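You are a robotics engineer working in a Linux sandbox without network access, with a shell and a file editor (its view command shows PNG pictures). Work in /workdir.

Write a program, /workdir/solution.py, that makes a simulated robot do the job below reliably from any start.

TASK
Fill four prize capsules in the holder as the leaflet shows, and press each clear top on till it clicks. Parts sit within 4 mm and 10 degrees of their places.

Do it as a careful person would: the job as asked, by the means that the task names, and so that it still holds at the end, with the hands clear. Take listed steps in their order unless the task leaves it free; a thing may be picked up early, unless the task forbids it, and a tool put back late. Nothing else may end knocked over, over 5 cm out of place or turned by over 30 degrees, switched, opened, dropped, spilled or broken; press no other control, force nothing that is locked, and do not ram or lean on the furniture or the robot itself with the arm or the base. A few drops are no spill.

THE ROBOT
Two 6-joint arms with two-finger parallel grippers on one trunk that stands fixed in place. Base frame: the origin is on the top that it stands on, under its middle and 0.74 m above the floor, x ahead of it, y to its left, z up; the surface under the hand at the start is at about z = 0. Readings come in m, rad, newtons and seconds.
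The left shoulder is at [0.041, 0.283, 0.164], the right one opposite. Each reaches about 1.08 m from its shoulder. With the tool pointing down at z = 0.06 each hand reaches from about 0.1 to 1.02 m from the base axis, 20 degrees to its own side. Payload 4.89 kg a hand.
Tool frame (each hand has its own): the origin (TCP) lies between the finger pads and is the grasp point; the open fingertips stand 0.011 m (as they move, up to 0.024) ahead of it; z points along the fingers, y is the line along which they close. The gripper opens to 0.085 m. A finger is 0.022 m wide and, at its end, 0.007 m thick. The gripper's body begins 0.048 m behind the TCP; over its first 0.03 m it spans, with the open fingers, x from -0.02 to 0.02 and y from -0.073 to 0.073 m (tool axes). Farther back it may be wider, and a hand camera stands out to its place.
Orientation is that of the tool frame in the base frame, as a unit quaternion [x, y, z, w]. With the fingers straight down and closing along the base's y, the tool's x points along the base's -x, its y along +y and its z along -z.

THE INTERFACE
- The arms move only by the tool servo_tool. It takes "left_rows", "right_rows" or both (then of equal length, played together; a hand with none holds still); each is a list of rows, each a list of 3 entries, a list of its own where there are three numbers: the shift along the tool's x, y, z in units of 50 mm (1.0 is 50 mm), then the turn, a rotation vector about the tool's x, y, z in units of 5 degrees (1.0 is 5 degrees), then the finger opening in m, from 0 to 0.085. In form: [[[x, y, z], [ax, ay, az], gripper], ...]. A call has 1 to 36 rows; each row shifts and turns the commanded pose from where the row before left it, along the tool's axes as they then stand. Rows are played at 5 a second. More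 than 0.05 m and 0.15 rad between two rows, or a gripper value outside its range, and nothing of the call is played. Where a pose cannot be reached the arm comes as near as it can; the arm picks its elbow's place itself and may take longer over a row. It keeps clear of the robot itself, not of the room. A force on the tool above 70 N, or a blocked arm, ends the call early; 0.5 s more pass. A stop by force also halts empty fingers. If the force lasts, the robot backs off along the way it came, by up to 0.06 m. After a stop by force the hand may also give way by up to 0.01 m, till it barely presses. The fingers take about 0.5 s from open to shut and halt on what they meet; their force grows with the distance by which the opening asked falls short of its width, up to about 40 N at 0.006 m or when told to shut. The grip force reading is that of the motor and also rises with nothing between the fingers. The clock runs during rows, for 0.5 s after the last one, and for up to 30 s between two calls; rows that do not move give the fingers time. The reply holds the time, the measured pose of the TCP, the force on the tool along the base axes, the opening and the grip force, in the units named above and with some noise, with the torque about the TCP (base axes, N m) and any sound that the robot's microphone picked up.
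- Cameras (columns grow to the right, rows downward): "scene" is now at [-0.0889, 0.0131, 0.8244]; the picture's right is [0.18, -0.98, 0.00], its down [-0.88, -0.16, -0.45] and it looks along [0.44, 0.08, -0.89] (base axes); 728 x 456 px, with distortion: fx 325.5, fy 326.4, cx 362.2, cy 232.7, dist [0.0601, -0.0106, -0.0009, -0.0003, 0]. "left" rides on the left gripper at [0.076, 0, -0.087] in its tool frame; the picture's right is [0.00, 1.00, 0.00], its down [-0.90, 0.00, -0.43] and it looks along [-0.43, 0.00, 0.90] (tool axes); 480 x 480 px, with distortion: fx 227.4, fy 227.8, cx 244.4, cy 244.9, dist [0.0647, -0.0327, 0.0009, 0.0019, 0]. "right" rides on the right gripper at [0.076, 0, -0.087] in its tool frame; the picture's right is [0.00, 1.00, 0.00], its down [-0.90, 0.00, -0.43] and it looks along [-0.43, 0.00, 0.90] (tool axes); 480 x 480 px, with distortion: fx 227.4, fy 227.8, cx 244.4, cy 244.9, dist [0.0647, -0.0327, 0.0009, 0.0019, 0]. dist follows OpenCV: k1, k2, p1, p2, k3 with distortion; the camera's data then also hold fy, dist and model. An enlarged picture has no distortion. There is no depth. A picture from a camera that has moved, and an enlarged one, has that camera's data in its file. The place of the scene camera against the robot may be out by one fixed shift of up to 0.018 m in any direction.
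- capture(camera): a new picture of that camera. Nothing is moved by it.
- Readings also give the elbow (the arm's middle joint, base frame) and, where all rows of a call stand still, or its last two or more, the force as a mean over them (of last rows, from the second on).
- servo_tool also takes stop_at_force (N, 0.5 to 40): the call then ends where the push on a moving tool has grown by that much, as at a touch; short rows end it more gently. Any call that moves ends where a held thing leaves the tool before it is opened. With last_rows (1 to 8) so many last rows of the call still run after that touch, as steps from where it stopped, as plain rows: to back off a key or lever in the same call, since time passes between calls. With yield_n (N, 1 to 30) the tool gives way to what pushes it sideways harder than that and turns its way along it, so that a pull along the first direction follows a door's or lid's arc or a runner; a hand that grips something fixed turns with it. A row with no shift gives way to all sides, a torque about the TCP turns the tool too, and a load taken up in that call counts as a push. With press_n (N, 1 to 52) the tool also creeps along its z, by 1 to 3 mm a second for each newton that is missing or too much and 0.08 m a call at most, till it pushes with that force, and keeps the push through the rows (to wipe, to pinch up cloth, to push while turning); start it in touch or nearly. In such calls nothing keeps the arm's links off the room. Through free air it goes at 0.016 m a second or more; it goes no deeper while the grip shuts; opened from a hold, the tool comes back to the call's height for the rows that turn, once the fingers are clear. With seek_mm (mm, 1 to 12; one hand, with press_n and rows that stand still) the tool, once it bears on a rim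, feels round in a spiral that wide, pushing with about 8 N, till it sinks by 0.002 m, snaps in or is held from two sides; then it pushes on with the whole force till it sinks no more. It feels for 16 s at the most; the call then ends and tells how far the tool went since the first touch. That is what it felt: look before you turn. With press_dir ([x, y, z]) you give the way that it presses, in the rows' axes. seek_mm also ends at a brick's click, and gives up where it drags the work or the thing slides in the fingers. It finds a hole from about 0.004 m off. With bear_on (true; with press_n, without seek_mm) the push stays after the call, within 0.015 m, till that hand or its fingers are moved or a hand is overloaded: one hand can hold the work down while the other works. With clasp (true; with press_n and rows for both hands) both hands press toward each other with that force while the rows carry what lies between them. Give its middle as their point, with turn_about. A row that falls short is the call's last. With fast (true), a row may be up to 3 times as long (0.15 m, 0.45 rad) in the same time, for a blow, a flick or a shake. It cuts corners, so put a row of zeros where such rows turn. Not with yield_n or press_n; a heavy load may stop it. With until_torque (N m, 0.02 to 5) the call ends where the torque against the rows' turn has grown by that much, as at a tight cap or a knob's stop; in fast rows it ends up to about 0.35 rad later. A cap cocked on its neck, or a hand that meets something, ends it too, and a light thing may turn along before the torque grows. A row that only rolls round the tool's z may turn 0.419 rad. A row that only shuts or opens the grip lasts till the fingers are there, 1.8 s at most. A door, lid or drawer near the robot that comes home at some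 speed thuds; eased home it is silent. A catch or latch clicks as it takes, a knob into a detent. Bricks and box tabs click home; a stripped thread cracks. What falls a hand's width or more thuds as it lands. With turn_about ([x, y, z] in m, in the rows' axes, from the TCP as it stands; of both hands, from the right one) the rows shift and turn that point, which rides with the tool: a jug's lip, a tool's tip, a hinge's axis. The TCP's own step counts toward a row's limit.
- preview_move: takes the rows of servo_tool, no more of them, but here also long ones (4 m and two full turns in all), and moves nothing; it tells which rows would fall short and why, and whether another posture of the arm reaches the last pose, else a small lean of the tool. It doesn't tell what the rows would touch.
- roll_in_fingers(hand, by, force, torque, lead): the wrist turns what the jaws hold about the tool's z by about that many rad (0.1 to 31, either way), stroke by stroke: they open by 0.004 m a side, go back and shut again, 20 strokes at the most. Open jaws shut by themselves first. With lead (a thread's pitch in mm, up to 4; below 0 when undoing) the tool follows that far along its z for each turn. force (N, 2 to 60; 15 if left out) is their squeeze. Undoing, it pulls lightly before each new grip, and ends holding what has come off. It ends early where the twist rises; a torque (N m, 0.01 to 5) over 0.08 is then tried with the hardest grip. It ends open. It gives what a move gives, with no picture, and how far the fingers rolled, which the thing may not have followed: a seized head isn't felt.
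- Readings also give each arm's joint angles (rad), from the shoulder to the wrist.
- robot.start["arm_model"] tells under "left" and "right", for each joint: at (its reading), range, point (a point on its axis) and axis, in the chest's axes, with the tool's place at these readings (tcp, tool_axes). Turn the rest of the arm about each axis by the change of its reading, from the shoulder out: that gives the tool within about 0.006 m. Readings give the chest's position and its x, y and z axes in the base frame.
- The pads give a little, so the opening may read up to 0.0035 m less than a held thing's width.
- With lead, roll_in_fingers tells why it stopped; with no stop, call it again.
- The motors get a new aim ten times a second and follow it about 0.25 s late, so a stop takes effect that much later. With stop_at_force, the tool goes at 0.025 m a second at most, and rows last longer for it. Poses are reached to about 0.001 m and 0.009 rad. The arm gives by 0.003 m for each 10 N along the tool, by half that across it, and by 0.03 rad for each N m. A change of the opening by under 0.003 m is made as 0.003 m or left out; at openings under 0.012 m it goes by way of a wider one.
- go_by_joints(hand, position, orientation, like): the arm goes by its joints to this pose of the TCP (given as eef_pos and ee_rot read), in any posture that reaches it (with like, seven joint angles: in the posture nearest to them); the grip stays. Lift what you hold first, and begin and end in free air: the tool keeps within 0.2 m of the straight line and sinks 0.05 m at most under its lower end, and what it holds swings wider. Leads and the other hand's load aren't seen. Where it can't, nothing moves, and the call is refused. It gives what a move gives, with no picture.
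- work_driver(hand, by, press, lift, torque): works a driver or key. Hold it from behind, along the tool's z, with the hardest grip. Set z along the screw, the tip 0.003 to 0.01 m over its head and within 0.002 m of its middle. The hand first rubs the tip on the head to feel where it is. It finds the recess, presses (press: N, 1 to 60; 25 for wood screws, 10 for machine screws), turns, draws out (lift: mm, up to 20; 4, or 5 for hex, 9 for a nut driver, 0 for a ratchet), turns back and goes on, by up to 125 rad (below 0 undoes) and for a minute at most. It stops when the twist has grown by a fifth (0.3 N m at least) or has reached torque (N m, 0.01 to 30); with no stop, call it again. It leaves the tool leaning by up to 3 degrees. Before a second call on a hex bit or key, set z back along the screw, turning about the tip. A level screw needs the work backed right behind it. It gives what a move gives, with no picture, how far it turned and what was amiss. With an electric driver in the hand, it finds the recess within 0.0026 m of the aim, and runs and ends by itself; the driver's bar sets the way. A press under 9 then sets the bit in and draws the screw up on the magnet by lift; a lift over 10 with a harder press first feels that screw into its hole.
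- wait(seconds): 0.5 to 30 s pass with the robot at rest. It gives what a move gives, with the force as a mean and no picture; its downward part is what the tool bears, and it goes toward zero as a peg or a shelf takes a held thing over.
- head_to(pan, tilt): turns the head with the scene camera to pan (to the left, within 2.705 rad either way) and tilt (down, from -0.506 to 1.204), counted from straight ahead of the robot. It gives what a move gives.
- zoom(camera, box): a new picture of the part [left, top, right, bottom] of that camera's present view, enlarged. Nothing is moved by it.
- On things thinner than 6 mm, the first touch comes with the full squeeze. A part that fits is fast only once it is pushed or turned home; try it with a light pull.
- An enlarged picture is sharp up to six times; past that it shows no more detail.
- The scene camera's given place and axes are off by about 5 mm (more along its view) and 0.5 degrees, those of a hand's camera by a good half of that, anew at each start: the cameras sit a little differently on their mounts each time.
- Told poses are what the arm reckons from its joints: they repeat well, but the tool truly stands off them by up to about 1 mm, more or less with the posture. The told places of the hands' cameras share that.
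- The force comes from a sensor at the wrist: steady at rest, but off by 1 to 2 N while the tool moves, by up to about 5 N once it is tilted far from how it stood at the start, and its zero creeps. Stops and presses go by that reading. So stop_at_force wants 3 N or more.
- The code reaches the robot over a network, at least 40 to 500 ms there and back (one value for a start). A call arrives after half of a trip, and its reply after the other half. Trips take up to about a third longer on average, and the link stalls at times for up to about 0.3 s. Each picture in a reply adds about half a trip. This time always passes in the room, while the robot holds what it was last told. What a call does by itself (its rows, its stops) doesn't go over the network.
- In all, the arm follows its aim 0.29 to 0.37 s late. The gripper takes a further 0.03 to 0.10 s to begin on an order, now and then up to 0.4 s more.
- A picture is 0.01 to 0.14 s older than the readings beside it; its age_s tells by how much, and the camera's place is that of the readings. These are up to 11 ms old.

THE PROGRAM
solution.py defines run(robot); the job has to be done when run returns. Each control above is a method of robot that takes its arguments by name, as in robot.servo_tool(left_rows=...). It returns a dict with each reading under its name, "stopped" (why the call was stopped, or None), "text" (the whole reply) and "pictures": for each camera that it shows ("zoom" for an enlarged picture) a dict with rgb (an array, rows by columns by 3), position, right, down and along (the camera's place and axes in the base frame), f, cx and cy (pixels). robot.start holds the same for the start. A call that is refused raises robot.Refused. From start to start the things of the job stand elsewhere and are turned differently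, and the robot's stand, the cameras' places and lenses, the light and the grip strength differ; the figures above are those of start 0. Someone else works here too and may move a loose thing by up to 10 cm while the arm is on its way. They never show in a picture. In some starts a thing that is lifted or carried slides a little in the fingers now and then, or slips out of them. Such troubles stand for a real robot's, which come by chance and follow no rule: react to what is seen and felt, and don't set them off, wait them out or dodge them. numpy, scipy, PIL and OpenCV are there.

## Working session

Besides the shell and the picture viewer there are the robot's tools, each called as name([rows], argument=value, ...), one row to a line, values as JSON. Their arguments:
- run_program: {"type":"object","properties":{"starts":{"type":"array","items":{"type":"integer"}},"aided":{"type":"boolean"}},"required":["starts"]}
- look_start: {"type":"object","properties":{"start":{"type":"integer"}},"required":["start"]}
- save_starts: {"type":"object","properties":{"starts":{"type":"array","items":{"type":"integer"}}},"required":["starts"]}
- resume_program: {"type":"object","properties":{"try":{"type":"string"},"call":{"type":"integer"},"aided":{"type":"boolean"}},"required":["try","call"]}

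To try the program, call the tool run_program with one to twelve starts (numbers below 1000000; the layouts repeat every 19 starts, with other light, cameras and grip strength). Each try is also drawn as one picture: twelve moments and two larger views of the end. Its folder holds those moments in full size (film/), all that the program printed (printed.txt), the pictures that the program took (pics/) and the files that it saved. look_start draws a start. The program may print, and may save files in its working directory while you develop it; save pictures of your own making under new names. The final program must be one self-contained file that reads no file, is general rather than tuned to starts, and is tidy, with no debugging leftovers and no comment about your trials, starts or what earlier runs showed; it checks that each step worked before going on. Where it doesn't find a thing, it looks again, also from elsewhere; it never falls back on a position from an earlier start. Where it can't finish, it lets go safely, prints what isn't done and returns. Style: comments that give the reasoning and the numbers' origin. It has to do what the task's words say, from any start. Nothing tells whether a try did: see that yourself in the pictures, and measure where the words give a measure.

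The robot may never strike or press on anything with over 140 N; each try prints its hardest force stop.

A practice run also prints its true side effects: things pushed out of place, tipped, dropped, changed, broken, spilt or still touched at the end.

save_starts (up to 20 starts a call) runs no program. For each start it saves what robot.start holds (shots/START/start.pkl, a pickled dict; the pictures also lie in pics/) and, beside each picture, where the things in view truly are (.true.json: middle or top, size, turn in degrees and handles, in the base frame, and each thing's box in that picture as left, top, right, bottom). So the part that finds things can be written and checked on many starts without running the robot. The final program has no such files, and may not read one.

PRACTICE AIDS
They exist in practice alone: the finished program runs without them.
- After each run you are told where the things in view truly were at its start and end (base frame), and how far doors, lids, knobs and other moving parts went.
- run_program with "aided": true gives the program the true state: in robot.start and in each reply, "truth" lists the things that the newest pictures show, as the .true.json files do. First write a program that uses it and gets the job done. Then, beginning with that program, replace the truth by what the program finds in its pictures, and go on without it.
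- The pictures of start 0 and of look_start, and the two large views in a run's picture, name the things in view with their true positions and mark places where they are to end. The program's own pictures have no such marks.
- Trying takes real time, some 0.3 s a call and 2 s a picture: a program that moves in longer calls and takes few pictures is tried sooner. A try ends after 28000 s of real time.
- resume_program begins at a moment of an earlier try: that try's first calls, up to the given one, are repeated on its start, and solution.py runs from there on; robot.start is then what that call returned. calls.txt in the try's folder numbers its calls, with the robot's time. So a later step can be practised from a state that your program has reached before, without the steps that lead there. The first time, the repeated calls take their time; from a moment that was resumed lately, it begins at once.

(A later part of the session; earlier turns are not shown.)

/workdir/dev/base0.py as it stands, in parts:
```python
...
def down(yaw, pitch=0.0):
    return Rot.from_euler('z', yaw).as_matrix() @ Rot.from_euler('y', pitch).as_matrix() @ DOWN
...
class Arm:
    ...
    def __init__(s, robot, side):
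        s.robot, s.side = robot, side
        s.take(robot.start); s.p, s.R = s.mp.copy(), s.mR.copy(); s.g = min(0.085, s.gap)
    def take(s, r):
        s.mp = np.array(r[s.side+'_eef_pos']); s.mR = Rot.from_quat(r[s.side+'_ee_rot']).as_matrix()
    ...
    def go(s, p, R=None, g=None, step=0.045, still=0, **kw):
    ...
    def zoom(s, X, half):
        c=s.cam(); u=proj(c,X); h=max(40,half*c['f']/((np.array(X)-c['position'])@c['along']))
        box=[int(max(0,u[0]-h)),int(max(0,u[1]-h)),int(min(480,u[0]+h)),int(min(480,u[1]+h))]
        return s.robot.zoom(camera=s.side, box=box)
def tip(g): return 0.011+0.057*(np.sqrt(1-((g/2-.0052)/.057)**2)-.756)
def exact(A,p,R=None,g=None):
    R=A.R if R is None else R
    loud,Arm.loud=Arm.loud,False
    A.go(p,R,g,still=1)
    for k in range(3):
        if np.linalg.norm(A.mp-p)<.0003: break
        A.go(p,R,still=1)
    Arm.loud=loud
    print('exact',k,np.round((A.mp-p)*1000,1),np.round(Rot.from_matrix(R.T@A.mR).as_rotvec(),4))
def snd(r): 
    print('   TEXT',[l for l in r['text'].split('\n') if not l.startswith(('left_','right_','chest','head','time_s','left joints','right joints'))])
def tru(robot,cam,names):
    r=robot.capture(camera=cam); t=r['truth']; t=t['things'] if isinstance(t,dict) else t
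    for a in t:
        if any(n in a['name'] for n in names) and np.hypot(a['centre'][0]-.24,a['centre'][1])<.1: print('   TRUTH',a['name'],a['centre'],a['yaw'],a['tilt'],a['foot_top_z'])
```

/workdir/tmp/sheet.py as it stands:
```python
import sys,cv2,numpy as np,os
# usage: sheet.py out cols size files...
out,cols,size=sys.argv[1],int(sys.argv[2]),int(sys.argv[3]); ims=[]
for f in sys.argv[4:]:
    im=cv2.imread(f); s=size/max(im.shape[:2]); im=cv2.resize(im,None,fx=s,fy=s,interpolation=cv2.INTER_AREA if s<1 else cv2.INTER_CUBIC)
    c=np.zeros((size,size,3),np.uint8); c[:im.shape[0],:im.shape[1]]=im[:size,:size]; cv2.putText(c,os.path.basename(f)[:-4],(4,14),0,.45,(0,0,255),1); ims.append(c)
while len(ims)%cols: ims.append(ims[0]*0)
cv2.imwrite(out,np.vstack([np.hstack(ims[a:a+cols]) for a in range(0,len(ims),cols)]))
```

```bash
cd /workdir; cat runs/008_start0/printed.txt | cut -c1-330;  python3 tmp/sheet.py tmp/a.png 3 480 $(ls runs/008_start0/pics/*zoom.png)
```

```text
left go [0.35 0.42 0.33] -> [0.3497 0.4204 0.3303] rot err [ 0.004 -0.004  0.   ] F [0.5, -1.1, 0.0] gap 0.0851 0.0 None t 1.9
right go [ 0.35 -0.42  0.33] -> [ 0.3501 -0.42    0.3297] rot err [-0.004 -0.004  0.002] F [0.2, 0.1, -0.2] gap 0.0851 0.0 None t 3.8
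left go [0.3 0.1 0.1] -> [0.2992 0.1012 0.0981] rot err [-0.006  0.004  0.   ] F [0.4, -0.1, 0.6] gap 0.0 32.8 None t 6.3
left go [0.17 0.12 0.1 ] -> [0.1698 0.1198 0.1   ] rot err [0. 0. 0.] F [0.6, -0.5, 0.2] gap 0.0 31.9 None t 7.5
exact 2 [0.  0.1 0.2] [ 0.    -0.006 -0.008]
left go [0.17  0.12  0.015] -> [0.1704 0.1199 0.0241] rot err [0.002 0.004 0.002] F [0.5, -0.1, 0.6] gap 0.0 32.5 stopped in row 14 (left hand): the force on the tool changed by as much as was asked; the commanded pose now lies on the row's line, as far along as the tool got t 15.5
   TEXT ["stopped in row 14 (left hand): the force on the tool changed by as much as was asked; the commanded pose now lies on the row's line, as far along as the tool got"]
[0.1704, 0.1199, 0.0241] [0.4, -0.1, 0.8] [0.35, 0.0, 0.74]
left go [0.17 0.12 0.1 ] -> [0.1693 0.12   0.1003] rot err [ 0.    -0.006  0.   ] F [-0.2, -0.4, -0.3] gap 0.0 32.5 None t 17.6
left go [0.241  0.0005 0.1   ] -> [0.2414 0.0004 0.0979] rot err [-0.008  0.008  0.   ] F [-0.1, -0.5, 0.6] gap 0.0 31.8 None t 19.1
exact 2 [ 0.2 -0.1  0.5] [0.004 0.004 0.   ]
left go [0.241  0.0005 0.015 ] -> [0.2412 0.0005 0.0322] rot err [0.004 0.004 0.   ] F [0.0, -0.3, 1.1] gap 0.0 32.5 stopped in row 7 (left hand): the force on the tool changed by as much as was asked; the commanded pose now lies on the row's line, as far along as the tool got t 25.5
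   TEXT ["stopped in row 7 (left hand): the force on the tool changed by as much as was asked; the commanded pose now lies on the row's line, as far along as the tool got"]
[0.2412, 0.0005, 0.0322] [0.0, -0.2, 0.9] [0.03, -0.17, 1.04]
left go [0.241  0.0005 0.1   ] -> [0.2411 0.0007 0.1005] rot err [0.002 0.    0.   ] F [-0.2, -0.6, -0.2] gap 0.0 32.0 None t 27.8
left go [0.251 0.148 0.1  ] -> [0.2494 0.1479 0.0996] rot err [0.006 0.002 0.   ] F [-0.1, -0.6, 0.5] gap 0.0663 0.1 None t 29.3
exact 2 [ 0.  -0.2  0.2] [0.    0.002 0.002]
left go [0.251 0.148 0.034] -> [0.2514 0.1484 0.0344] rot err [-0.002 -0.008  0.002] F [0.4, -0.6, 0.6] gap 0.0502 18.3 None t 35.5
left go [0.251 0.148 0.1  ] -> [0.2507 0.1485 0.0996] rot err [ 0.006  0.004 -0.004] F [-0.1, -0.3, -0.2] gap 0.0502 17.8 None t 36.7
left go [ 0.199  -0.0415  0.1   ] -> [ 0.1994 -0.042   0.0994] rot err [ 0.002  0.    -0.006] F [0.1, 0.0, 1.1] gap 0.0502 17.9 None t 38.4
exact 2 [ 0.5 -0.1  0.4] [0.004 0.    0.004]
left go [ 0.199  -0.0415  0.03  ] -> [ 0.199  -0.0414  0.0432] rot err [0.004 0.    0.004] F [-0.5, -1.0, 0.8] gap 0.0502 18.2 stopped in row 10 (left hand): the force on the tool changed by as much as was asked; the commanded pose now lies on the row's line, as far along as the tool got t 45.4
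   TEXT ["stopped in row 10 (left hand): the force on the tool changed by as much as was asked; the commanded pose now lies on the row's line, as far along as the tool got"]
[0.1991, -0.0414, 0.0433] [0.0, -0.7, 0.6] [-0.19, -0.75, 0.72]
left go [ 0.1991 -0.0414  0.0433] -> [ 0.1991 -0.0415  0.0433] rot err [0. 0. 0.] F [-0.1, -0.6, 0.5] gap 0.0601 0.1 None t 48.2
   TEXT []
left go [ 0.199  -0.0415  0.1   ] -> [ 0.1991 -0.0415  0.1005] rot err [-0.    -0.002  0.   ] F [0.3, -0.6, -0.1] gap 0.0601 0.2 None t 49.2
   TRUTH capsule cup [0.198, -0.042, 0.022] -159.0 0 [0.008, 0.036]
left go [0.35 0.42 0.33] -> [0.3477 0.4191 0.3306] rot err [ 0.002 -0.002 -0.002] F [0.2, -0.5, 0.5] gap 0.0601 0.0 None t 52.4
right go [ 0.346 -0.197  0.1  ] -> [ 0.345  -0.1976  0.0994] rot err [0.005  0.0026 0.0019] F [0.1, -0.5, 0.3] gap 0.0399 0.0 None t 54.7
exact 2 [ 1.2 -0.4  0.1] [0.0025 0.0013 0.0019]
right go [ 0.346  -0.197   0.0347] -> [ 0.3452 -0.1965  0.035 ] rot err [0.0025 0.0013 0.0019] F [0.6, -0.1, 2.6] gap 0.0211 18.4 None t 60.7
right go [ 0.346 -0.197  0.1  ] -> [ 0.3453 -0.1975  0.099 ] rot err [-0.0031 -0.0032  0.0019] F [-0.2, 0.1, -0.7] gap 0.0211 18.0 None t 61.9
right go [ 0.199  -0.0415  0.1   ] -> [ 0.1983 -0.0415  0.1007] rot err [-0.0014 -0.0042 -0.0028] F [0.7, -0.3, -0.4] gap 0.0211 18.1 None t 65.8
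exact 2 [0.2 0.1 0.8] [-0.0014 -0.0014 -0.    ]
right go [ 0.1992 -0.0414  0.0595] -> [ 0.1989 -0.0414  0.0595] rot err [ 0.0014 -0.0014 -0.    ] F [1.0, -1.5, 8.1] gap 0.0284 0.3 None t 72.5
   TEXT []
right go [ 0.199  -0.0415  0.1   ] -> [ 0.1984 -0.0418  0.0964] rot err [-0.0071 -0.0014 -0.    ] F [0.0, 0.3, -1.3] gap 0.0284 0.1 None t 73.4
   TRUTH capsule cup [0.198, -0.042, 0.022] -158.0 0 [0.008, 0.036]
   TRUTH heart prize [0.194, -0.043, 0.02] -112.0 0 [0.012, 0.027]
right go [ 0.285 -0.274  0.1  ] -> [ 0.2857 -0.2739  0.1013] rot err [-0.002  0.006 -0.004] F [-0.2, 0.6, -0.1] gap 0.0663 0.1 None t 76.6
exact 2 [-0.4  0.6  0.4] [-0.002 -0.006 -0.006]
right go [ 0.285  -0.274   0.0232] -> [ 0.2858 -0.274   0.0237] rot err [0.    0.002 0.004] F [-0.1, -0.4, -0.4] gap 0.0508 18.8 None t 82.6
right go [ 0.285 -0.274  0.11 ] -> [ 0.2839 -0.2742  0.1097] rot err [ 0.    -0.002  0.004] F [0.1, 0.0, -0.3] gap 0.0508 18.2 None t 83.9
right go [ 0.199  -0.0415  0.11  ] -> [ 0.1981 -0.041   0.1099] rot err [ 0.002 -0.002 -0.006] F [0.1, -0.3, -0.2] gap 0.0508 18.2 None t 85.9
exact 2 [-0.4 -0.6  1. ] [-0.006  0.002  0.004]
right go [ 0.199  -0.0415  0.0432] -> [ 0.1987 -0.0421  0.0549] rot err [-0.006  0.002 -0.006] F [0.1, 0.2, 1.3] gap 0.0508 18.0 stopped in row 12 (right hand): the force on the tool changed by as much as was asked; the commanded pose now lies on the row's line, as far along as the tool got t 93.4
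   TEXT ["stopped in row 12 (right hand): the force on the tool changed by as much as was asked; the commanded pose now lies on the row's line, as far along as the tool got"]
[0.1987, -0.0421, 0.0549] [0.0, 0.0, 1.1] [-0.02, 0.02, 1.07]
   TRUTH capsule cup [0.198, -0.042, 0.022] -157.0 0 [0.008, 0.036]
   TRUTH capsule top [0.199, -0.042, 0.045] 176.0 0 [0.031, 0.059]
right go [ 0.1987 -0.0421  0.0549] -> [ 0.1986 -0.0418  0.0546] rot err [0. 0. 0.] F [-1.6, -1.8, 9.1] gap 0.0508 17.8 None t 97.0
   TEXT []
   TRUTH capsule cup [0.198, -0.042, 0.022] -157.0 0 [0.008, 0.036]
   TRUTH heart prize [0.195, -0.043, 0.019] -111.0 0 [0.012, 0.027]
   TRUTH capsule top [0.199, -0.041, 0.045] 176.0 0 [0.031, 0.058]
right go [ 0.1986 -0.0418  0.0546] -> [ 0.1994 -0.0415  0.0482] rot err [ 0.01  -0.002  0.   ] F [-2.7, -3.9, 18.6] gap 0.0505 17.3 None t 99.6
   TEXT []
   TRUTH capsule cup [0.198, -0.042, 0.022] -158.0 1 [0.008, 0.036]
   TRUTH heart prize [0.195, -0.043, 0.019] -111.0 1 [0.012, 0.027]
   TRUTH capsule top [0.199, -0.042, 0.045] 175.0 0 [0.031, 0.058]
right go [ 0.1994 -0.0415  0.0482] -> [ 0.1991 -0.0409  0.0366] rot err [ 0.008 -0.002  0.004] F [-2.4, 3.6, 12.1] gap 0.0502 4.5 stopped in row 9 (right hand): the held thing left the tool; the commanded pose is now the measured one t 102.3
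   TEXT ['stopped in row 9 (right hand): the held thing left the tool; the commanded pose is now the measured one']
   TRUTH capsule cup [0.198, -0.041, 0.023] -157.0 2 [0.007, 0.038]
   TRUTH heart prize [0.194, -0.042, 0.02] -111.0 2 [0.012, 0.028]
   TRUTH capsule top [0.198, -0.041, 0.045] 170.0 2 [0.031, 0.06]
right go [ 0.1991 -0.0409  0.0366] -> [ 0.1996 -0.0406  0.0302] rot err [ 0.014 -0.01   0.   ] F [-6.5, -0.9, 43.5] gap 0.0601 35.2 None t 104.9
   TEXT []
   TRUTH capsule cup [0.198, -0.036, 0.026] -153.0 14 [0.005, 0.047]
   TRUTH heart prize [0.194, -0.038, 0.023] -106.0 14 [0.012, 0.034]
   TRUTH capsule top [0.199, -0.041, 0.048] 173.0 14 [0.028, 0.069]
right go [ 0.1996 -0.0406  0.0302] -> [ 0.2006 -0.0452  0.0266] rot err [0.026 0.004 0.004] F [-0.2, -11.3, 37.3] gap 0.0673 35.0 None t 108.7
right go [ 0.199  -0.0415  0.12  ] -> [ 0.1981 -0.0435  0.0837] rot err [-0.03   0.006  0.002] F [-0.2, -0.2, -0.9] gap 0.0627 0.0 stopped in row 3 (right hand): the held thing left the tool; the commanded pose is now the measured one t 109.8
   TRUTH capsule cup [0.198, -0.036, 0.026] -153.0 19 [0.002, 0.05]
   TRUTH heart prize [0.194, -0.038, 0.022] -105.0 19 [0.011, 0.034]
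   TRUTH capsule top [0.198, -0.043, 0.047] 174.0 19 [0.025, 0.069]
```

View /workdir/tmp/a.png

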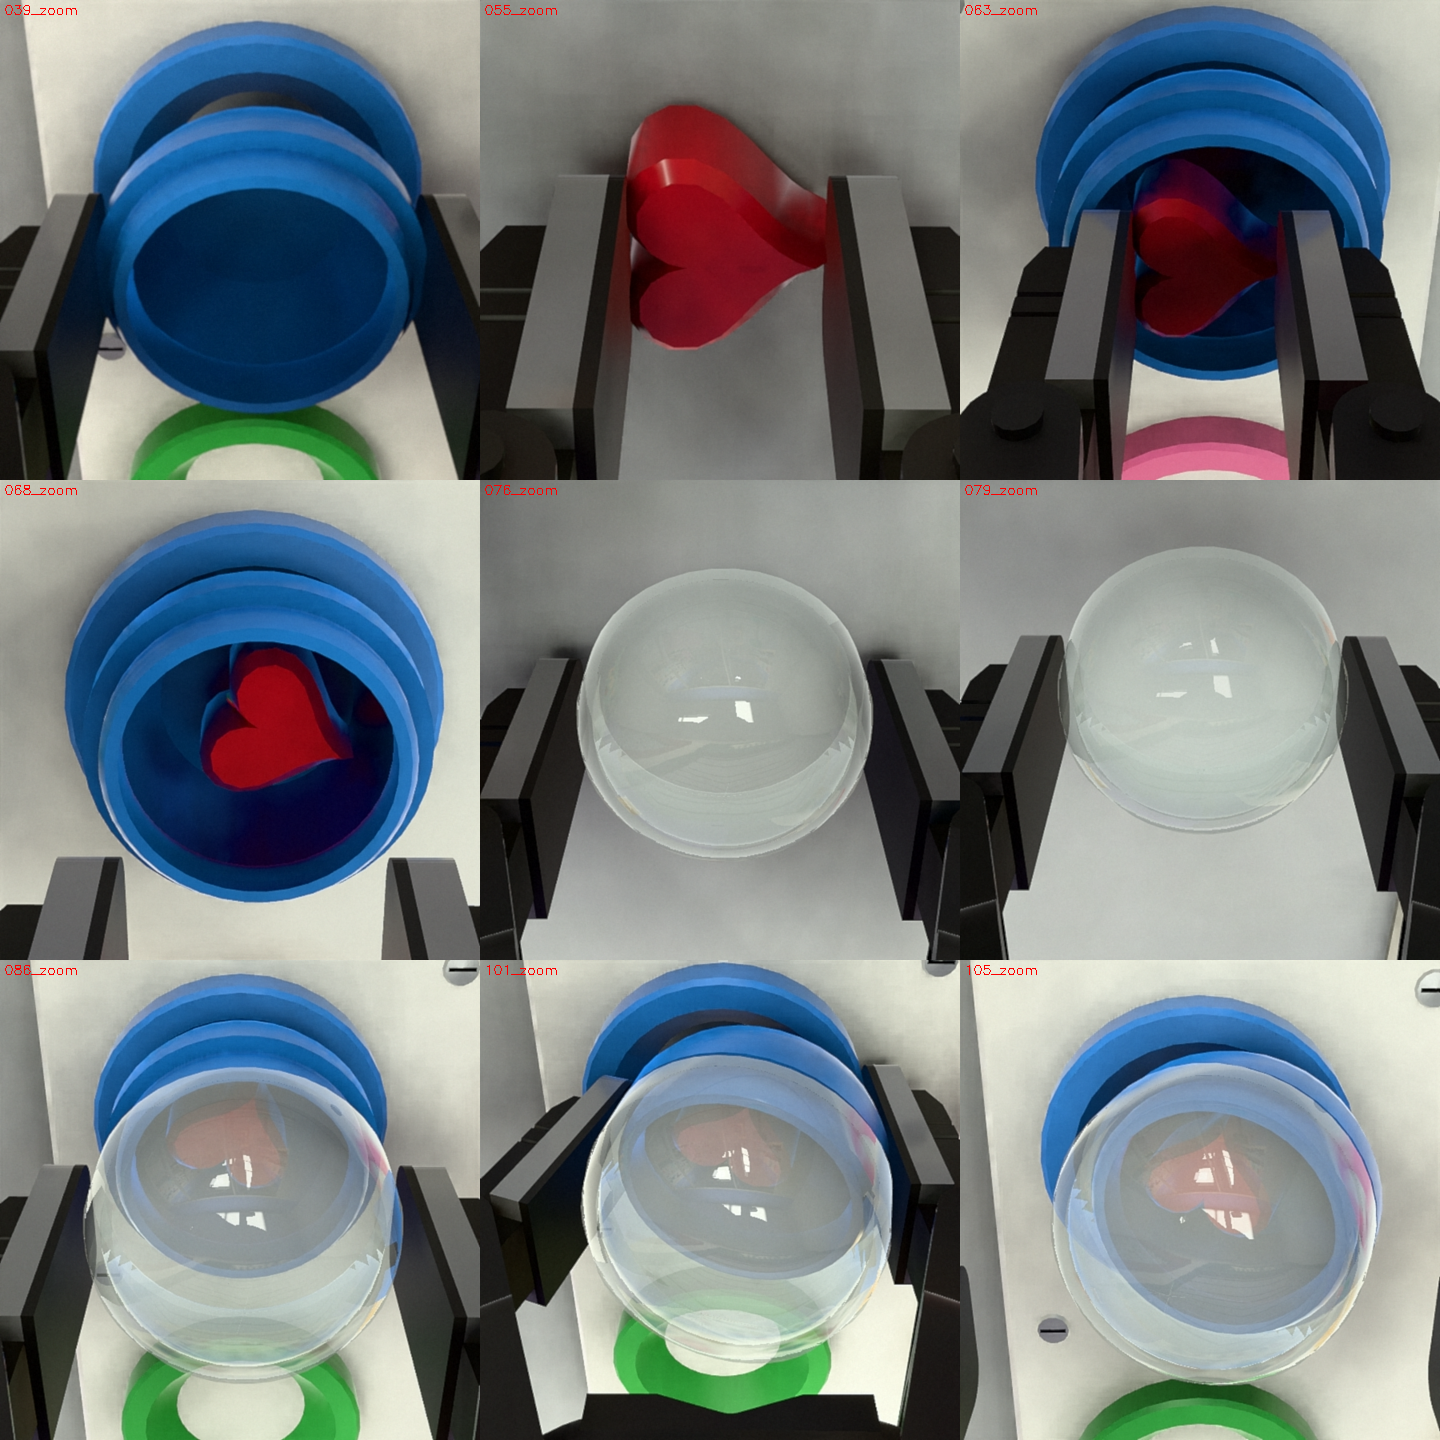

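```bash
cd /workdir; python3 - <<'EOF'
s=open('dev/base0.py').read()
s=s.replace("        s.p, s.R = s.mp.copy(), s.mR.copy()\n        rows","        rows")
open('dev/base0.py','w').write(s)
EOF
cat dev/base0.py > solution.py; cat >> solution.py <<'EOF'
def run(robot):
    L=Arm(robot,'left'); R=Arm(robot,'right'); Arm.loud=False
    L.go([0.35,0.42,0.33],down(0)); R.go([0.35,-0.42,0.33],down(0))
    B=np.array([0.2,-0.04,0.1])
    def show(A,t=''): 
        print(t,np.round((A.p-B)*1e3,1),np.round((A.mp-A.p)*1e3,1),np.round(Rot.from_matrix(A.mR@A.R.T).as_rotvec()*1e3),A.r['right_joint angles'],A.r['right_force'])
    R.go(B,down(0)); show(R,'arrive')
    for k in range(3): R.go(B); show(R,'still')
    for ax in (0,1,2):
        p=B.copy()
        for d in [1]*6+[-1]*10+[1]*4:
            p=p+np.eye(3)[ax]*d*.0003; R.go(p); show(R,'xyz'[ax])
    for k in range(6):
        R.go(B-[0,0,.005*(k+1)]); show(R,'down')
    for k in range(6):
        R.go(B-[0,0,.005*(5-k)]); show(R,'up')
EOF
```

```text
(no output)
```

run_program(starts=[0], aided=true)

```text
start 0: the program ran to its end; ended at 75 s after 78 calls; force stops 0; side effects: none; picture: runs/009_start0/film.png
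truly, at the start (base frame, m): capsule cup middle [0.014, 0.16, 0.014], turned 38.0 degrees; dice prize middle [0.258, 0.254, 0.009], turned 103.0 degrees; capsule cup middle [0.251, 0.148, 0.014], turned -159.0 degrees; heart prize middle [0.346, -0.197, 0.008], turned 144.0 degrees; capsule cup middle [0.326, 0.294, 0.014], turned -175.0 degrees; flower prize middle [0.159, 0.264, 0.008], turned 149.0 degrees; capsule cup middle [0.368, 0.214, 0.014], turned -165.0 degrees; star prize middle [0.296, -0.173, 0.008], turned 168.0 degrees; capsule top middle [0.363, 0.094, 0.014], turned 176.0 degrees; capsule top middle [0.149, -0.266, 0.014], turned -32.0 degrees; capsule top middle [0.216, -0.165, 0.014], turned 127.0 degrees; capsule top middle [0.285, -0.274, 0.014], turned 176.0 degrees; leaflet middle [0.525, 0.01, 0.133], turned -91.0 degrees; twine reel middle [0.57, -0.48, 0.03], turned -100.0 degrees; twine reel middle [0.57, 0.48, 0.03], turned 180.0 degrees
truly, at the end (base frame, m): capsule cup middle [0.014, 0.16, 0.014], turned 38.0 degrees; dice prize middle [0.258, 0.254, 0.009], turned 103.0 degrees; capsule cup middle [0.251, 0.148, 0.014], turned -159.0 degrees; capsule cup middle [0.326, 0.294, 0.014], turned -175.0 degrees; flower prize middle [0.159, 0.264, 0.008], turned 149.0 degrees; capsule cup middle [0.368, 0.214, 0.014], turned -165.0 degrees; star prize middle [0.296, -0.173, 0.008], turned 168.0 degrees; capsule top middle [0.363, 0.094, 0.014], turned 176.0 degrees; capsule top middle [0.149, -0.266, 0.014], turned -32.0 degrees; capsule top middle [0.216, -0.165, 0.014], turned 127.0 degrees; capsule top middle [0.285, -0.274, 0.014], turned 176.0 degrees; leaflet middle [0.525, 0.01, 0.133], turned -91.0 degrees; twine reel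 middle [0.57, 0.48, 0.03], turned 180.0 degrees; case cover middle [0.342, 0.688, 0.058], turned -90.0 degrees; twine reel middle [0.56, 0.59, 0.03], turned -140.0 degrees
.5  0.5] [ 0.  0. -2.] [0.878, -0.056, 0.0, 2.304, 2.248, 1.571, 0.88] [0.2, -0.2, -0.1]
z [0. 0. 0.] [ 0.3 -0.5  0.8] [ 0.  0. -2.] [0.878, -0.056, 0.0, 2.304, 2.248, 1.571, 0.88] [-0.2, -0.1, -0.3]
z [ 0.   0.  -0.3] [ 0.3 -0.5  1.1] [ 0.  0. -2.] [0.878, -0.056, 0.0, 2.304, 2.248, 1.571, 0.88] [-0.2, -0.1, -0.1]
z [ 0.   0.  -0.6] [ 0.4 -0.7  0.4] [ 0.  0. -2.] [0.878, -0.054, 0.0, 2.306, 2.251, 1.571, 0.88] [0.2, -0.1, -0.2]
z [ 0.   0.  -0.9] [ 0.4 -0.7  0.7] [ 0.  0. -2.] [0.878, -0.054, 0.0, 2.306, 2.251, 1.571, 0.88] [0.1, 0.1, 0.2]
z [ 0.   0.  -1.2] [ 0.4 -0.7  1. ] [ 0.  0. -2.] [0.878, -0.054, 0.0, 2.306, 2.251, 1.571, 0.88] [0.1, -0.3, 0.0]
z [ 0.   0.  -0.9] [ 0.4 -0.7  0.7] [ 0.  0. -2.] [0.878, -0.054, 0.0, 2.306, 2.251, 1.571, 0.88] [-0.1, -0.3, 0.1]
z [ 0.   0.  -0.6] [ 0.4 -0.7  0.4] [ 0.  0. -2.] [0.878, -0.054, 0.0, 2.306, 2.251, 1.571, 0.88] [0.0, -0.4, -0.1]
z [ 0.   0.  -0.3] [ 0.4 -0.7  0.1] [ 0.  0. -2.] [0.878, -0.054, 0.0, 2.306, 2.251, 1.571, 0.88] [0.0, -0.4, -0.1]
z [0. 0. 0.] [ 0.3 -0.7  0.8] [ 0.  0. -2.] [0.878, -0.056, 0.0, 2.304, 2.248, 1.571, 0.88] [-0.1, 0.1, -0.2]
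down [ 0.  0. -5.] [ 0.5 -0.7  0.6] [ 0.  0. -2.] [0.878, -0.045, 0.0, 2.311, 2.265, 1.571, 0.88] [0.1, 0.2, 0.2]
down [  0.   0. -10.] [ 0.4 -0.8  0.3] [ 0.  0. -2.] [0.878, -0.035, 0.0, 2.32, 2.283, 1.571, 0.88] [-0.3, -0.2, 0.0]
down [  0.   0. -15.] [ 0.3 -0.9  0.6] [ 0.  0. -2.] [0.88, -0.024, 0.0, 2.327, 2.3, 1.571, 0.88] [0.3, -0.2, -0.2]
down [  0.   0. -20.] [ 0.3 -0.8  0.3] [ 0.  0. -2.] [0.88, -0.014, 0.0, 2.332, 2.318, 1.571, 0.88] [-0.3, -0.1, 0.3]
down [  0.   0. -25.] [ 0.3 -0.9  0.2] [ 0.  0. -2.] [0.88, -0.003, 0.0, 2.339, 2.335, 1.571, 0.88] [0.1, -0.2, -0.3]
down [  0.   0. -30.] [ 0.3 -0.8  0.2] [ 0.  0. -2.] [0.88, 0.009, 0.0, 2.346, 2.354, 1.571, 0.88] [-0.1, -0.2, 0.7]
up [  0.   0. -25.] [ 0.2 -0.5 -0. ] [ 0.  0. -2.] [0.88, -0.003, 0.0, 2.34, 2.337, 1.571, 0.88] [0.3, -0.2, -0.6]
up [  0.   0. -20.] [-0.1 -1.   0.4] [ 0.  0. -2.] [0.88, -0.014, 0.0, 2.334, 2.32, 1.571, 0.88] [0.3, -0.1, -0.6]
up [  0.   0. -15.] [ 0.2 -0.9  0.3] [ 0.  0. -2.] [0.88, -0.026, 0.0, 2.327, 2.3, 1.571, 0.88] [0.0, -0.1, -0.5]
up [  0.   0. -10.] [ 0.  -1.1  0.5] [ 0.  0. -2.] [0.88, -0.037, 0.0, 2.32, 2.283, 1.571, 0.88] [0.0, 0.1, -0.7]
up [ 0.  0. -5.] [-0.1 -1.   0.7] [ 0.  0. -2.] [0.88, -0.049, 0.0, 2.313, 2.264, 1.571, 0.88] [0.2, 0.1, -0.7]
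up [0. 0. 0.] [-0.1 -0.6  0.6] [ 0.  0. -2.] [0.88, -0.058, 0.0, 2.306, 2.25, 1.571, 0.88] [0.0, -0.2, -0.7]
```

```bash
cd /workdir; cat runs/009_start0/printed.txt | cut -c1-56
```

```text
arrive [0. 0. 0.] [ 1.3 -0.8  0.3] [ 0.  0. -2.] [0.876,
still [0. 0. 0.] [ 0.2 -1.   0.1] [ 0.  0. -2.] [0.878, 
still [0. 0. 0.] [ 0.2 -1.   0.2] [ 0.  0. -2.] [0.878, 
still [0. 0. 0.] [ 0.2 -1.   0.1] [ 0.  0. -2.] [0.878, 
x [0.3 0.  0. ] [-0.1 -1.   0.1] [ 0.  0. -2.] [0.878, -
x [0.6 0.  0. ] [-0.4 -1.   0.1] [ 0.  0. -2.] [0.878, -
x [0.9 0.  0. ] [ 0.6 -1.   0.2] [ 0.  0. -2.] [0.876, -
x [1.2 0.  0. ] [ 0.2 -1.   0.2] [ 0.  0. -2.] [0.876, -
x [1.5 0.  0. ] [-0.1 -1.   0.2] [ 0.  0. -2.] [0.876, -
x [1.8 0.  0. ] [ 0.6 -0.4  0.3] [ 0.  0. -2.] [0.874, -
x [1.5 0.  0. ] [ 0.8 -0.4  0.3] [ 0.  0. -2.] [0.874, -
x [1.2 0.  0. ] [ 0.1 -0.7  0.2] [ 0.  0. -2.] [0.876, -
x [0.9 0.  0. ] [ 0.4 -0.7  0.2] [ 0.  0. -2.] [0.876, -
x [0.6 0.  0. ] [ 0.7 -0.7  0.2] [ 0.  0. -2.] [0.876, -
x [0.3 0.  0. ] [ 0.2 -0.8  0. ] [ 0.  0. -2.] [0.878, -
x [0. 0. 0.] [ 0.5 -0.8  0.1] [ 0.  0. -2.] [0.878, -0.0
x [-0.3  0.   0. ] [ 0.8 -0.8  0.1] [ 0.  0. -2.] [0.878
x [-0.6  0.   0. ] [ 1.1 -0.8  0.1] [ 0.  0. -2.] [0.878
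x [-0.9  0.   0. ] [ 0.2 -1.1  1.1] [ 0.  0. -2.] [0.88,
x [-1.2  0.   0. ] [ 0.5 -1.1  1.1] [ 0.  0. -2.] [0.88,
x [-0.9  0.   0. ] [ 0.2 -1.1  1.1] [ 0.  0. -2.] [0.88,
x [-0.6  0.   0. ] [-0.1 -1.1  1.1] [ 0.  0. -2.] [0.88,
x [-0.3  0.   0. ] [ 0.6 -0.8  1.2] [ 0.  0. -2.] [0.878
x [0. 0. 0.] [ 0.2 -0.8  1.1] [ 0.  0. -2.] [0.878, -0.0
y [0.  0.3 0. ] [ 0.2 -1.1  1.1] [ 0.  0. -2.] [0.878, -
y [0.  0.6 0. ] [ 0.2 -1.4  1.1] [ 0.  0. -2.] [0.878, -
y [0.  0.9 0. ] [ 0.  -0.8  1. ] [ 0.  0. -2.] [0.881, -
y [0.  1.2 0. ] [ 0.  -1.1  1. ] [ 0.  0. -2.] [0.88, -0
y [0.  1.5 0. ] [ 0.  -1.4  1. ] [ 0.  0. -2.] [0.88, -0
y [0.  1.8 0. ] [-0.1 -0.7  1. ] [ 0.  0. -2.] [0.883, -
y [0.  1.5 0. ] [-0.1 -0.4  1. ] [ 0.  0. -2.] [0.883, -
y [0.  1.2 0. ] [ 0.3 -1.1  0.7] [ 0.  0. -2.] [0.88, -0
y [0.  0.9 0. ] [ 0.2 -0.8  0.7] [ 0.  0. -2.] [0.881, -
y [0.  0.6 0. ] [ 0.2 -0.5  0.7] [ 0.  0. -2.] [0.881, -
y [0.  0.3 0. ] [ 0.2 -1.1  0.8] [ 0.  0. -2.] [0.878, -
y [0. 0. 0.] [ 0.2 -0.7  0.8] [ 0.  0. -2.] [0.878, -0.0
y [ 0.  -0.3  0. ] [ 0.2 -0.4  0.8] [ 0.  0. -2.] [0.878
y [ 0.  -0.6  0. ] [ 0.2 -0.1  0.8] [ 0.  0. -2.] [0.878
y [ 0.  -0.9  0. ] [ 0.6 -0.8  0.7] [ 0.  0. -2.] [0.876
y [ 0.  -1.2  0. ] [ 0.6 -0.5  0.7] [ 0.  0. -2.] [0.876
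y [ 0.  -0.9  0. ] [ 0.6 -0.8  0.7] [ 0.  0. -2.] [0.876
y [ 0.  -0.6  0. ] [ 0.6 -1.1  0.7] [ 0.  0. -2.] [0.876
y [ 0.  -0.3  0. ] [ 0.2 -0.2  1. ] [ 0.  0. -2.] [0.88,
y [0. 0. 0.] [ 0.2 -0.6  0.9] [ 0.  0. -2.] [0.878, -0.0
z [0.  0.  0.3] [ 0.2 -0.6  0.7] [ 0.  0. -2.] [0.878, -
z [0.  0.  0.6] [ 0.2 -0.6  0.4] [ 0.  0. -2.] [0.878, -
z [0.  0.  0.9] [ 0.2 -0.6  0.1] [ 0.  0. -2.] [0.878, -
z [0.  0.  1.2] [ 0.2 -0.7  0.9] [ 0.  0. -2.] [0.878, -
z [0.  0.  1.5] [ 0.2 -0.7  0.5] [ 0.  0. -2.] [0.878, -
z [0.  0.  1.8] [ 0.2 -0.7  0.2] [ 0.  0. -2.] [0.878, -
z [0.  0.  1.5] [ 0.2 -0.7  0.5] [ 0.  0. -2.] [0.878, -
z [0.  0.  1.2] [ 0.2 -0.7  0.8] [ 0.  0. -2.] [0.878, -
z [0.  0.  0.9] [ 0.2 -0.7  1.1] [ 0.  0. -2.] [0.878, -
z [0.  0.  0.6] [ 0.3 -0.5  0.2] [ 0.  0. -2.] [0.878, -
z [0.  0.  0.3] [ 0.3 -0.5  0.5] [ 0.  0. -2.] [0.878, -
z [0. 0. 0.] [ 0.3 -0.5  0.8] [ 0.  0. -2.] [0.878, -0.0
z [ 0.   0.  -0.3] [ 0.3 -0.5  1.1] [ 0.  0. -2.] [0.878
z [ 0.   0.  -0.6] [ 0.4 -0.7  0.4] [ 0.  0. -2.] [0.878
z [ 0.   0.  -0.9] [ 0.4 -0.7  0.7] [ 0.  0. -2.] [0.878
z [ 0.   0.  -1.2] [ 0.4 -0.7  1. ] [ 0.  0. -2.] [0.878
z [ 0.   0.  -0.9] [ 0.4 -0.7  0.7] [ 0.  0. -2.] [0.878
z [ 0.   0.  -0.6] [ 0.4 -0.7  0.4] [ 0.  0. -2.] [0.878
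z [ 0.   0.  -0.3] [ 0.4 -0.7  0.1] [ 0.  0. -2.] [0.878
z [0. 0. 0.] [ 0.3 -0.7  0.8] [ 0.  0. -2.] [0.878, -0.0
down [ 0.  0. -5.] [ 0.5 -0.7  0.6] [ 0.  0. -2.] [0.878
down [  0.   0. -10.] [ 0.4 -0.8  0.3] [ 0.  0. -2.] [0.
down [  0.   0. -15.] [ 0.3 -0.9  0.6] [ 0.  0. -2.] [0.
down [  0.   0. -20.] [ 0.3 -0.8  0.3] [ 0.  0. -2.] [0.
down [  0.   0. -25.] [ 0.3 -0.9  0.2] [ 0.  0. -2.] [0.
down [  0.   0. -30.] [ 0.3 -0.8  0.2] [ 0.  0. -2.] [0.
up [  0.   0. -25.] [ 0.2 -0.5 -0. ] [ 0.  0. -2.] [0.88
up [  0.   0. -20.] [-0.1 -1.   0.4] [ 0.  0. -2.] [0.88
up [  0.   0. -15.] [ 0.2 -0.9  0.3] [ 0.  0. -2.] [0.88
up [  0.   0. -10.] [ 0.  -1.1  0.5] [ 0.  0. -2.] [0.88
up [ 0.  0. -5.] [-0.1 -1.   0.7] [ 0.  0. -2.] [0.88, -
up [0. 0. 0.] [-0.1 -0.6  0.6] [ 0.  0. -2.] [0.88, -0.0
```

```bash
cd /workdir; python3 - <<'EOF'
s=open('dev/base0.py').read()
a=s.index('def exact'); b=s.index('def snd')
s=s[:a]+'''def exact(A,p,R=None,g=None):
    R=A.R if R is None else R
    loud,Arm.loud=Arm.loud,False
    A.go(p-R[:,2]*.005,R,g,still=2)
    A.p=A.mp.copy()
    A.go(p,R,still=1)
    Arm.loud=loud
    return np.round((A.mp-p)*1000,1)
def truth(robot,cam):
    t=robot.capture(camera=cam)['truth']; return t['things'] if isinstance(t,dict) else t
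'''+s[b:]
open('dev/base0.py','w').write(s)
EOF
cat dev/base0.py > solution.py; cat >> solution.py <<'EOF'
def run(robot):
    L=Arm(robot,'left'); R=Arm(robot,'right'); Arm.loud=False
    L.go([0.35,0.42,0.33],down(0)); R.go([0.35,-0.42,0.33],down(0))
    Z=np.array([0,0,1.])
    for A,name,c,w,h in ((R,'heart',[.346,-.197,0],.021,.015),(R,'star',[.296,-.173,0],.021,.015),(L,'dice',[.258,.254,0],.018,.018)):
        c=np.array(c); A.go(c+Z*.1,down(0),g=.04)
        def get():
            t=[t for t in truth(robot,A.side) if name in t['name']][0]; return np.array(t['centre'])*[1,1,0],t['yaw'],t['tilt']
        c,yaw,tilt=get()
        for k,(depth,dg) in enumerate([(.005,.008)]*3+[(.005,.03)]*3+[(.0035,.03)]*3):
            y=np.radians((yaw+90)%180-90); z=h-depth+tip(w)
            A.go(c+Z*.06,down(y),g=.036); e=exact(A,c+Z*z); A.go(A.p,g=w-.003,still=3); gap=A.gap
            A.go(c+Z*(z+.0155),still=1); A.go(A.p,g=w+dg,still=2); A.go(c+Z*.07)
            c2,y2,t2=get(); print(name,depth,dg,e,gap,'moved',np.round((c2-c)[:2]*1e3),(y2-yaw+180)%360-180,t2); c,yaw=c2,y2
        A.go([0.35,np.sign(c[1])*0.42,0.33],down(0))
    Arm.loud=True
    H=np.array([0.2405,0.0005,0.0])
    c=np.array([0.251,0.148,0]); B=H+[-.042,-.042,0]
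    L.go(c+Z*.1,down(0),g=.066); exact(L,c+Z*.034); L.go(c+Z*.034,g=.048,still=3)
    L.go(c+Z*.1); L.go(B+Z*.1); print(exact(L,B+Z*.0425))
    r=L.go(L.p,g=.06,still=3); L.go(B+Z*.1); tru(robot,'left',['cup'])
    L.go([0.35,0.42,0.33],down(0))
    c=np.array([0.285,-0.274,0]); z=0.002+tip(.051)
    R.go(c+Z*.1,down(0),g=.066); exact(R,c+Z*z); R.go(c+Z*z,g=.049,still=3)
    R.go(c+Z*.11); R.go(B+Z*.11,down(0)); print(exact(R,B+Z*(z+.04)))
    r=R.go(B+Z*(z+.02),step=.002,stop_at_force=4); snd(r); tru(robot,'right',['cup','top'])
    R.go(R.p,g=.064,still=3); R.go(B+Z*.1); tru(robot,'right',['cup','top']); R.zoom(B+Z*.03,.04)
    R.go(R.p,g=0.0,still=3); print(exact(R,B+Z*.088))
    r=R.go(B+Z*.07,step=.002,stop_at_force=4); snd(r)
    for f in (10,15,20,25,30,35,40,45,50):
        r=R.go(R.p,still=6,press_n=f); snd(r); tru(robot,'right',['cup','top'])
    R.go(R.p+Z*.03); R.go(R.p,g=.064,still=2); tru(robot,'right',['cup','top']); R.zoom(B+Z*.03,.04)
EOF
```

```text
(no output)
```

run_program(starts=[0], aided=true)

```text
start 0: the program ran to its end; ended at 325 s after 279 calls; force stops 0; side effects: none; picture: runs/010_start0/film.png
truly, at the start (base frame, m): capsule cup middle [0.014, 0.16, 0.014], turned 38.0 degrees; dice prize middle [0.258, 0.254, 0.009], turned 103.0 degrees; capsule cup middle [0.251, 0.148, 0.014], turned -159.0 degrees; heart prize middle [0.346, -0.197, 0.008], turned 144.0 degrees; capsule cup middle [0.326, 0.294, 0.014], turned -175.0 degrees; flower prize middle [0.159, 0.264, 0.008], turned 149.0 degrees; capsule cup middle [0.368, 0.214, 0.014], turned -165.0 degrees; star prize middle [0.296, -0.173, 0.008], turned 168.0 degrees; capsule top middle [0.363, 0.094, 0.014], turned 176.0 degrees; capsule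 top middle [0.149, -0.266, 0.014], turned -32.0 degrees; capsule top middle [0.216, -0.165, 0.014], turned 127.0 degrees; capsule top middle [0.285, -0.274, 0.014], turned 176.0 degrees; leaflet middle [0.525, 0.01, 0.133], turned -91.0 degrees; twine reel middle [0.57, -0.48, 0.03], turned -100.0 degrees; twine reel middle [0.57, 0.48, 0.03], turned 180.0 degrees
truly, at the end (base frame, m): capsule cup middle [0.014, 0.16, 0.014], turned 38.0 degrees; dice prize middle [0.256, 0.255, 0.009], turned 103.0 degrees; capsule cup middle [0.198, -0.042, 0.022], turned -158.0 degrees; capsule cup middle [0.326, 0.294, 0.014], turned -175.0 degrees; flower prize middle [0.159, 0.264, 0.008], turned 149.0 degrees; capsule cup middle [0.368, 0.214, 0.014], turned -165.0 degrees; star prize middle [0.286, -0.19, 0.011], turned 174.0 degrees; capsule top middle [0.363, 0.094, 0.014], turned 176.0 degrees; capsule top middle [0.149, -0.266, 0.014], turned -32.0 degrees; capsule top middle [0.216, -0.165, 0.014], turned 127.0 degrees; capsule top middle [0.198, -0.042, 0.044], turned 177.0 degrees; leaflet middle [0.525, 0.01, 0.133], turned -91.0 degrees; twine reel middle [0.57, 0.48, 0.03], turned 180.0 degrees; case cover middle [0.342, 0.688, 0.058], turned -90.0 degrees; twine reel middle [0.56, 0.59, 0.03], turned -140.0 degrees
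 0 [0.008, 0.036]
   TRUTH capsule top [0.198, -0.041, 0.045] 177.0 0 [0.031, 0.058]
right go [ 0.1989 -0.0411  0.0821] -> [ 0.1991 -0.0413  0.0807] rot err [ 0.002 -0.002 -0.   ] F [-2.5, -4.6, 20.0] gap 0.0 29.5 None t 308.9
   TEXT ['heard: snap']
   TRUTH capsule cup [0.198, -0.042, 0.022] -158.0 0 [0.008, 0.036]
   TRUTH capsule top [0.198, -0.042, 0.044] 177.0 0 [0.03, 0.057]
right go [ 0.1989 -0.0411  0.0821] -> [ 0.199  -0.0413  0.0806] rot err [ 0.    -0.004 -0.   ] F [-1.1, -4.6, 24.6] gap 0.0 29.5 None t 311.0
   TEXT []
   TRUTH capsule cup [0.198, -0.042, 0.022] -158.0 0 [0.008, 0.036]
   TRUTH capsule top [0.198, -0.042, 0.044] 177.0 0 [0.03, 0.057]
right go [ 0.1989 -0.0411  0.0821] -> [ 0.199  -0.0413  0.0806] rot err [ 0.002 -0.004 -0.   ] F [-1.4, -5.0, 29.0] gap 0.0 29.6 None t 313.2
   TEXT []
   TRUTH capsule cup [0.198, -0.042, 0.022] -158.0 0 [0.008, 0.036]
   TRUTH capsule top [0.198, -0.042, 0.044] 177.0 0 [0.03, 0.057]
right go [ 0.1989 -0.0411  0.0821] -> [ 0.199  -0.0412  0.0806] rot err [ 0.002 -0.004 -0.   ] F [-2.9, -7.2, 35.9] gap 0.0 30.5 None t 315.4
   TEXT []
   TRUTH capsule cup [0.198, -0.042, 0.022] -158.0 0 [0.008, 0.036]
   TRUTH capsule top [0.198, -0.042, 0.044] 177.0 0 [0.03, 0.057]
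right go [ 0.1989 -0.0411  0.0821] -> [ 0.199  -0.0412  0.0806] rot err [ 0.002 -0.004 -0.   ] F [-3.2, -8.0, 39.0] gap 0.0 29.5 None t 317.5
   TEXT []
   TRUTH capsule cup [0.198, -0.042, 0.022] -158.0 0 [0.008, 0.036]
   TRUTH capsule top [0.198, -0.042, 0.044] 177.0 0 [0.03, 0.057]
right go [ 0.1989 -0.0411  0.0821] -> [ 0.199  -0.0412  0.0806] rot err [ 0.002 -0.004 -0.   ] F [-4.2, -8.9, 44.1] gap 0.0 29.7 None t 319.7
   TEXT []
   TRUTH capsule cup [0.198, -0.042, 0.022] -158.0 0 [0.008, 0.036]
   TRUTH capsule top [0.198, -0.042, 0.044] 177.0 0 [0.03, 0.057]
right go [ 0.1989 -0.0411  0.0821] -> [ 0.199  -0.0412  0.0805] rot err [ 0.002 -0.004 -0.   ] F [-5.0, -10.1, 50.2] gap 0.0 30.1 None t 321.9
   TEXT []
   TRUTH capsule cup [0.198, -0.042, 0.022] -158.0 0 [0.008, 0.036]
   TRUTH capsule top [0.198, -0.042, 0.044] 177.0 0 [0.03, 0.057]
right go [ 0.1989 -0.0411  0.1121] -> [ 0.1981 -0.0414  0.092 ] rot err [0. 0. 0.] F [0.0, 0.1, -0.9] gap 0.0 32.2 None t 322.8
right go [ 0.1989 -0.0411  0.1121] -> [ 0.1981 -0.0414  0.0921] rot err [0. 0. 0.] F [0.1, 0.1, -0.6] gap 0.0647 0.0 None t 324.5
   TRUTH capsule cup [0.198, -0.042, 0.022] -158.0 0 [0.008, 0.036]
   TRUTH capsule top [0.198, -0.042, 0.044] 177.0 0 [0.03, 0.057]
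```

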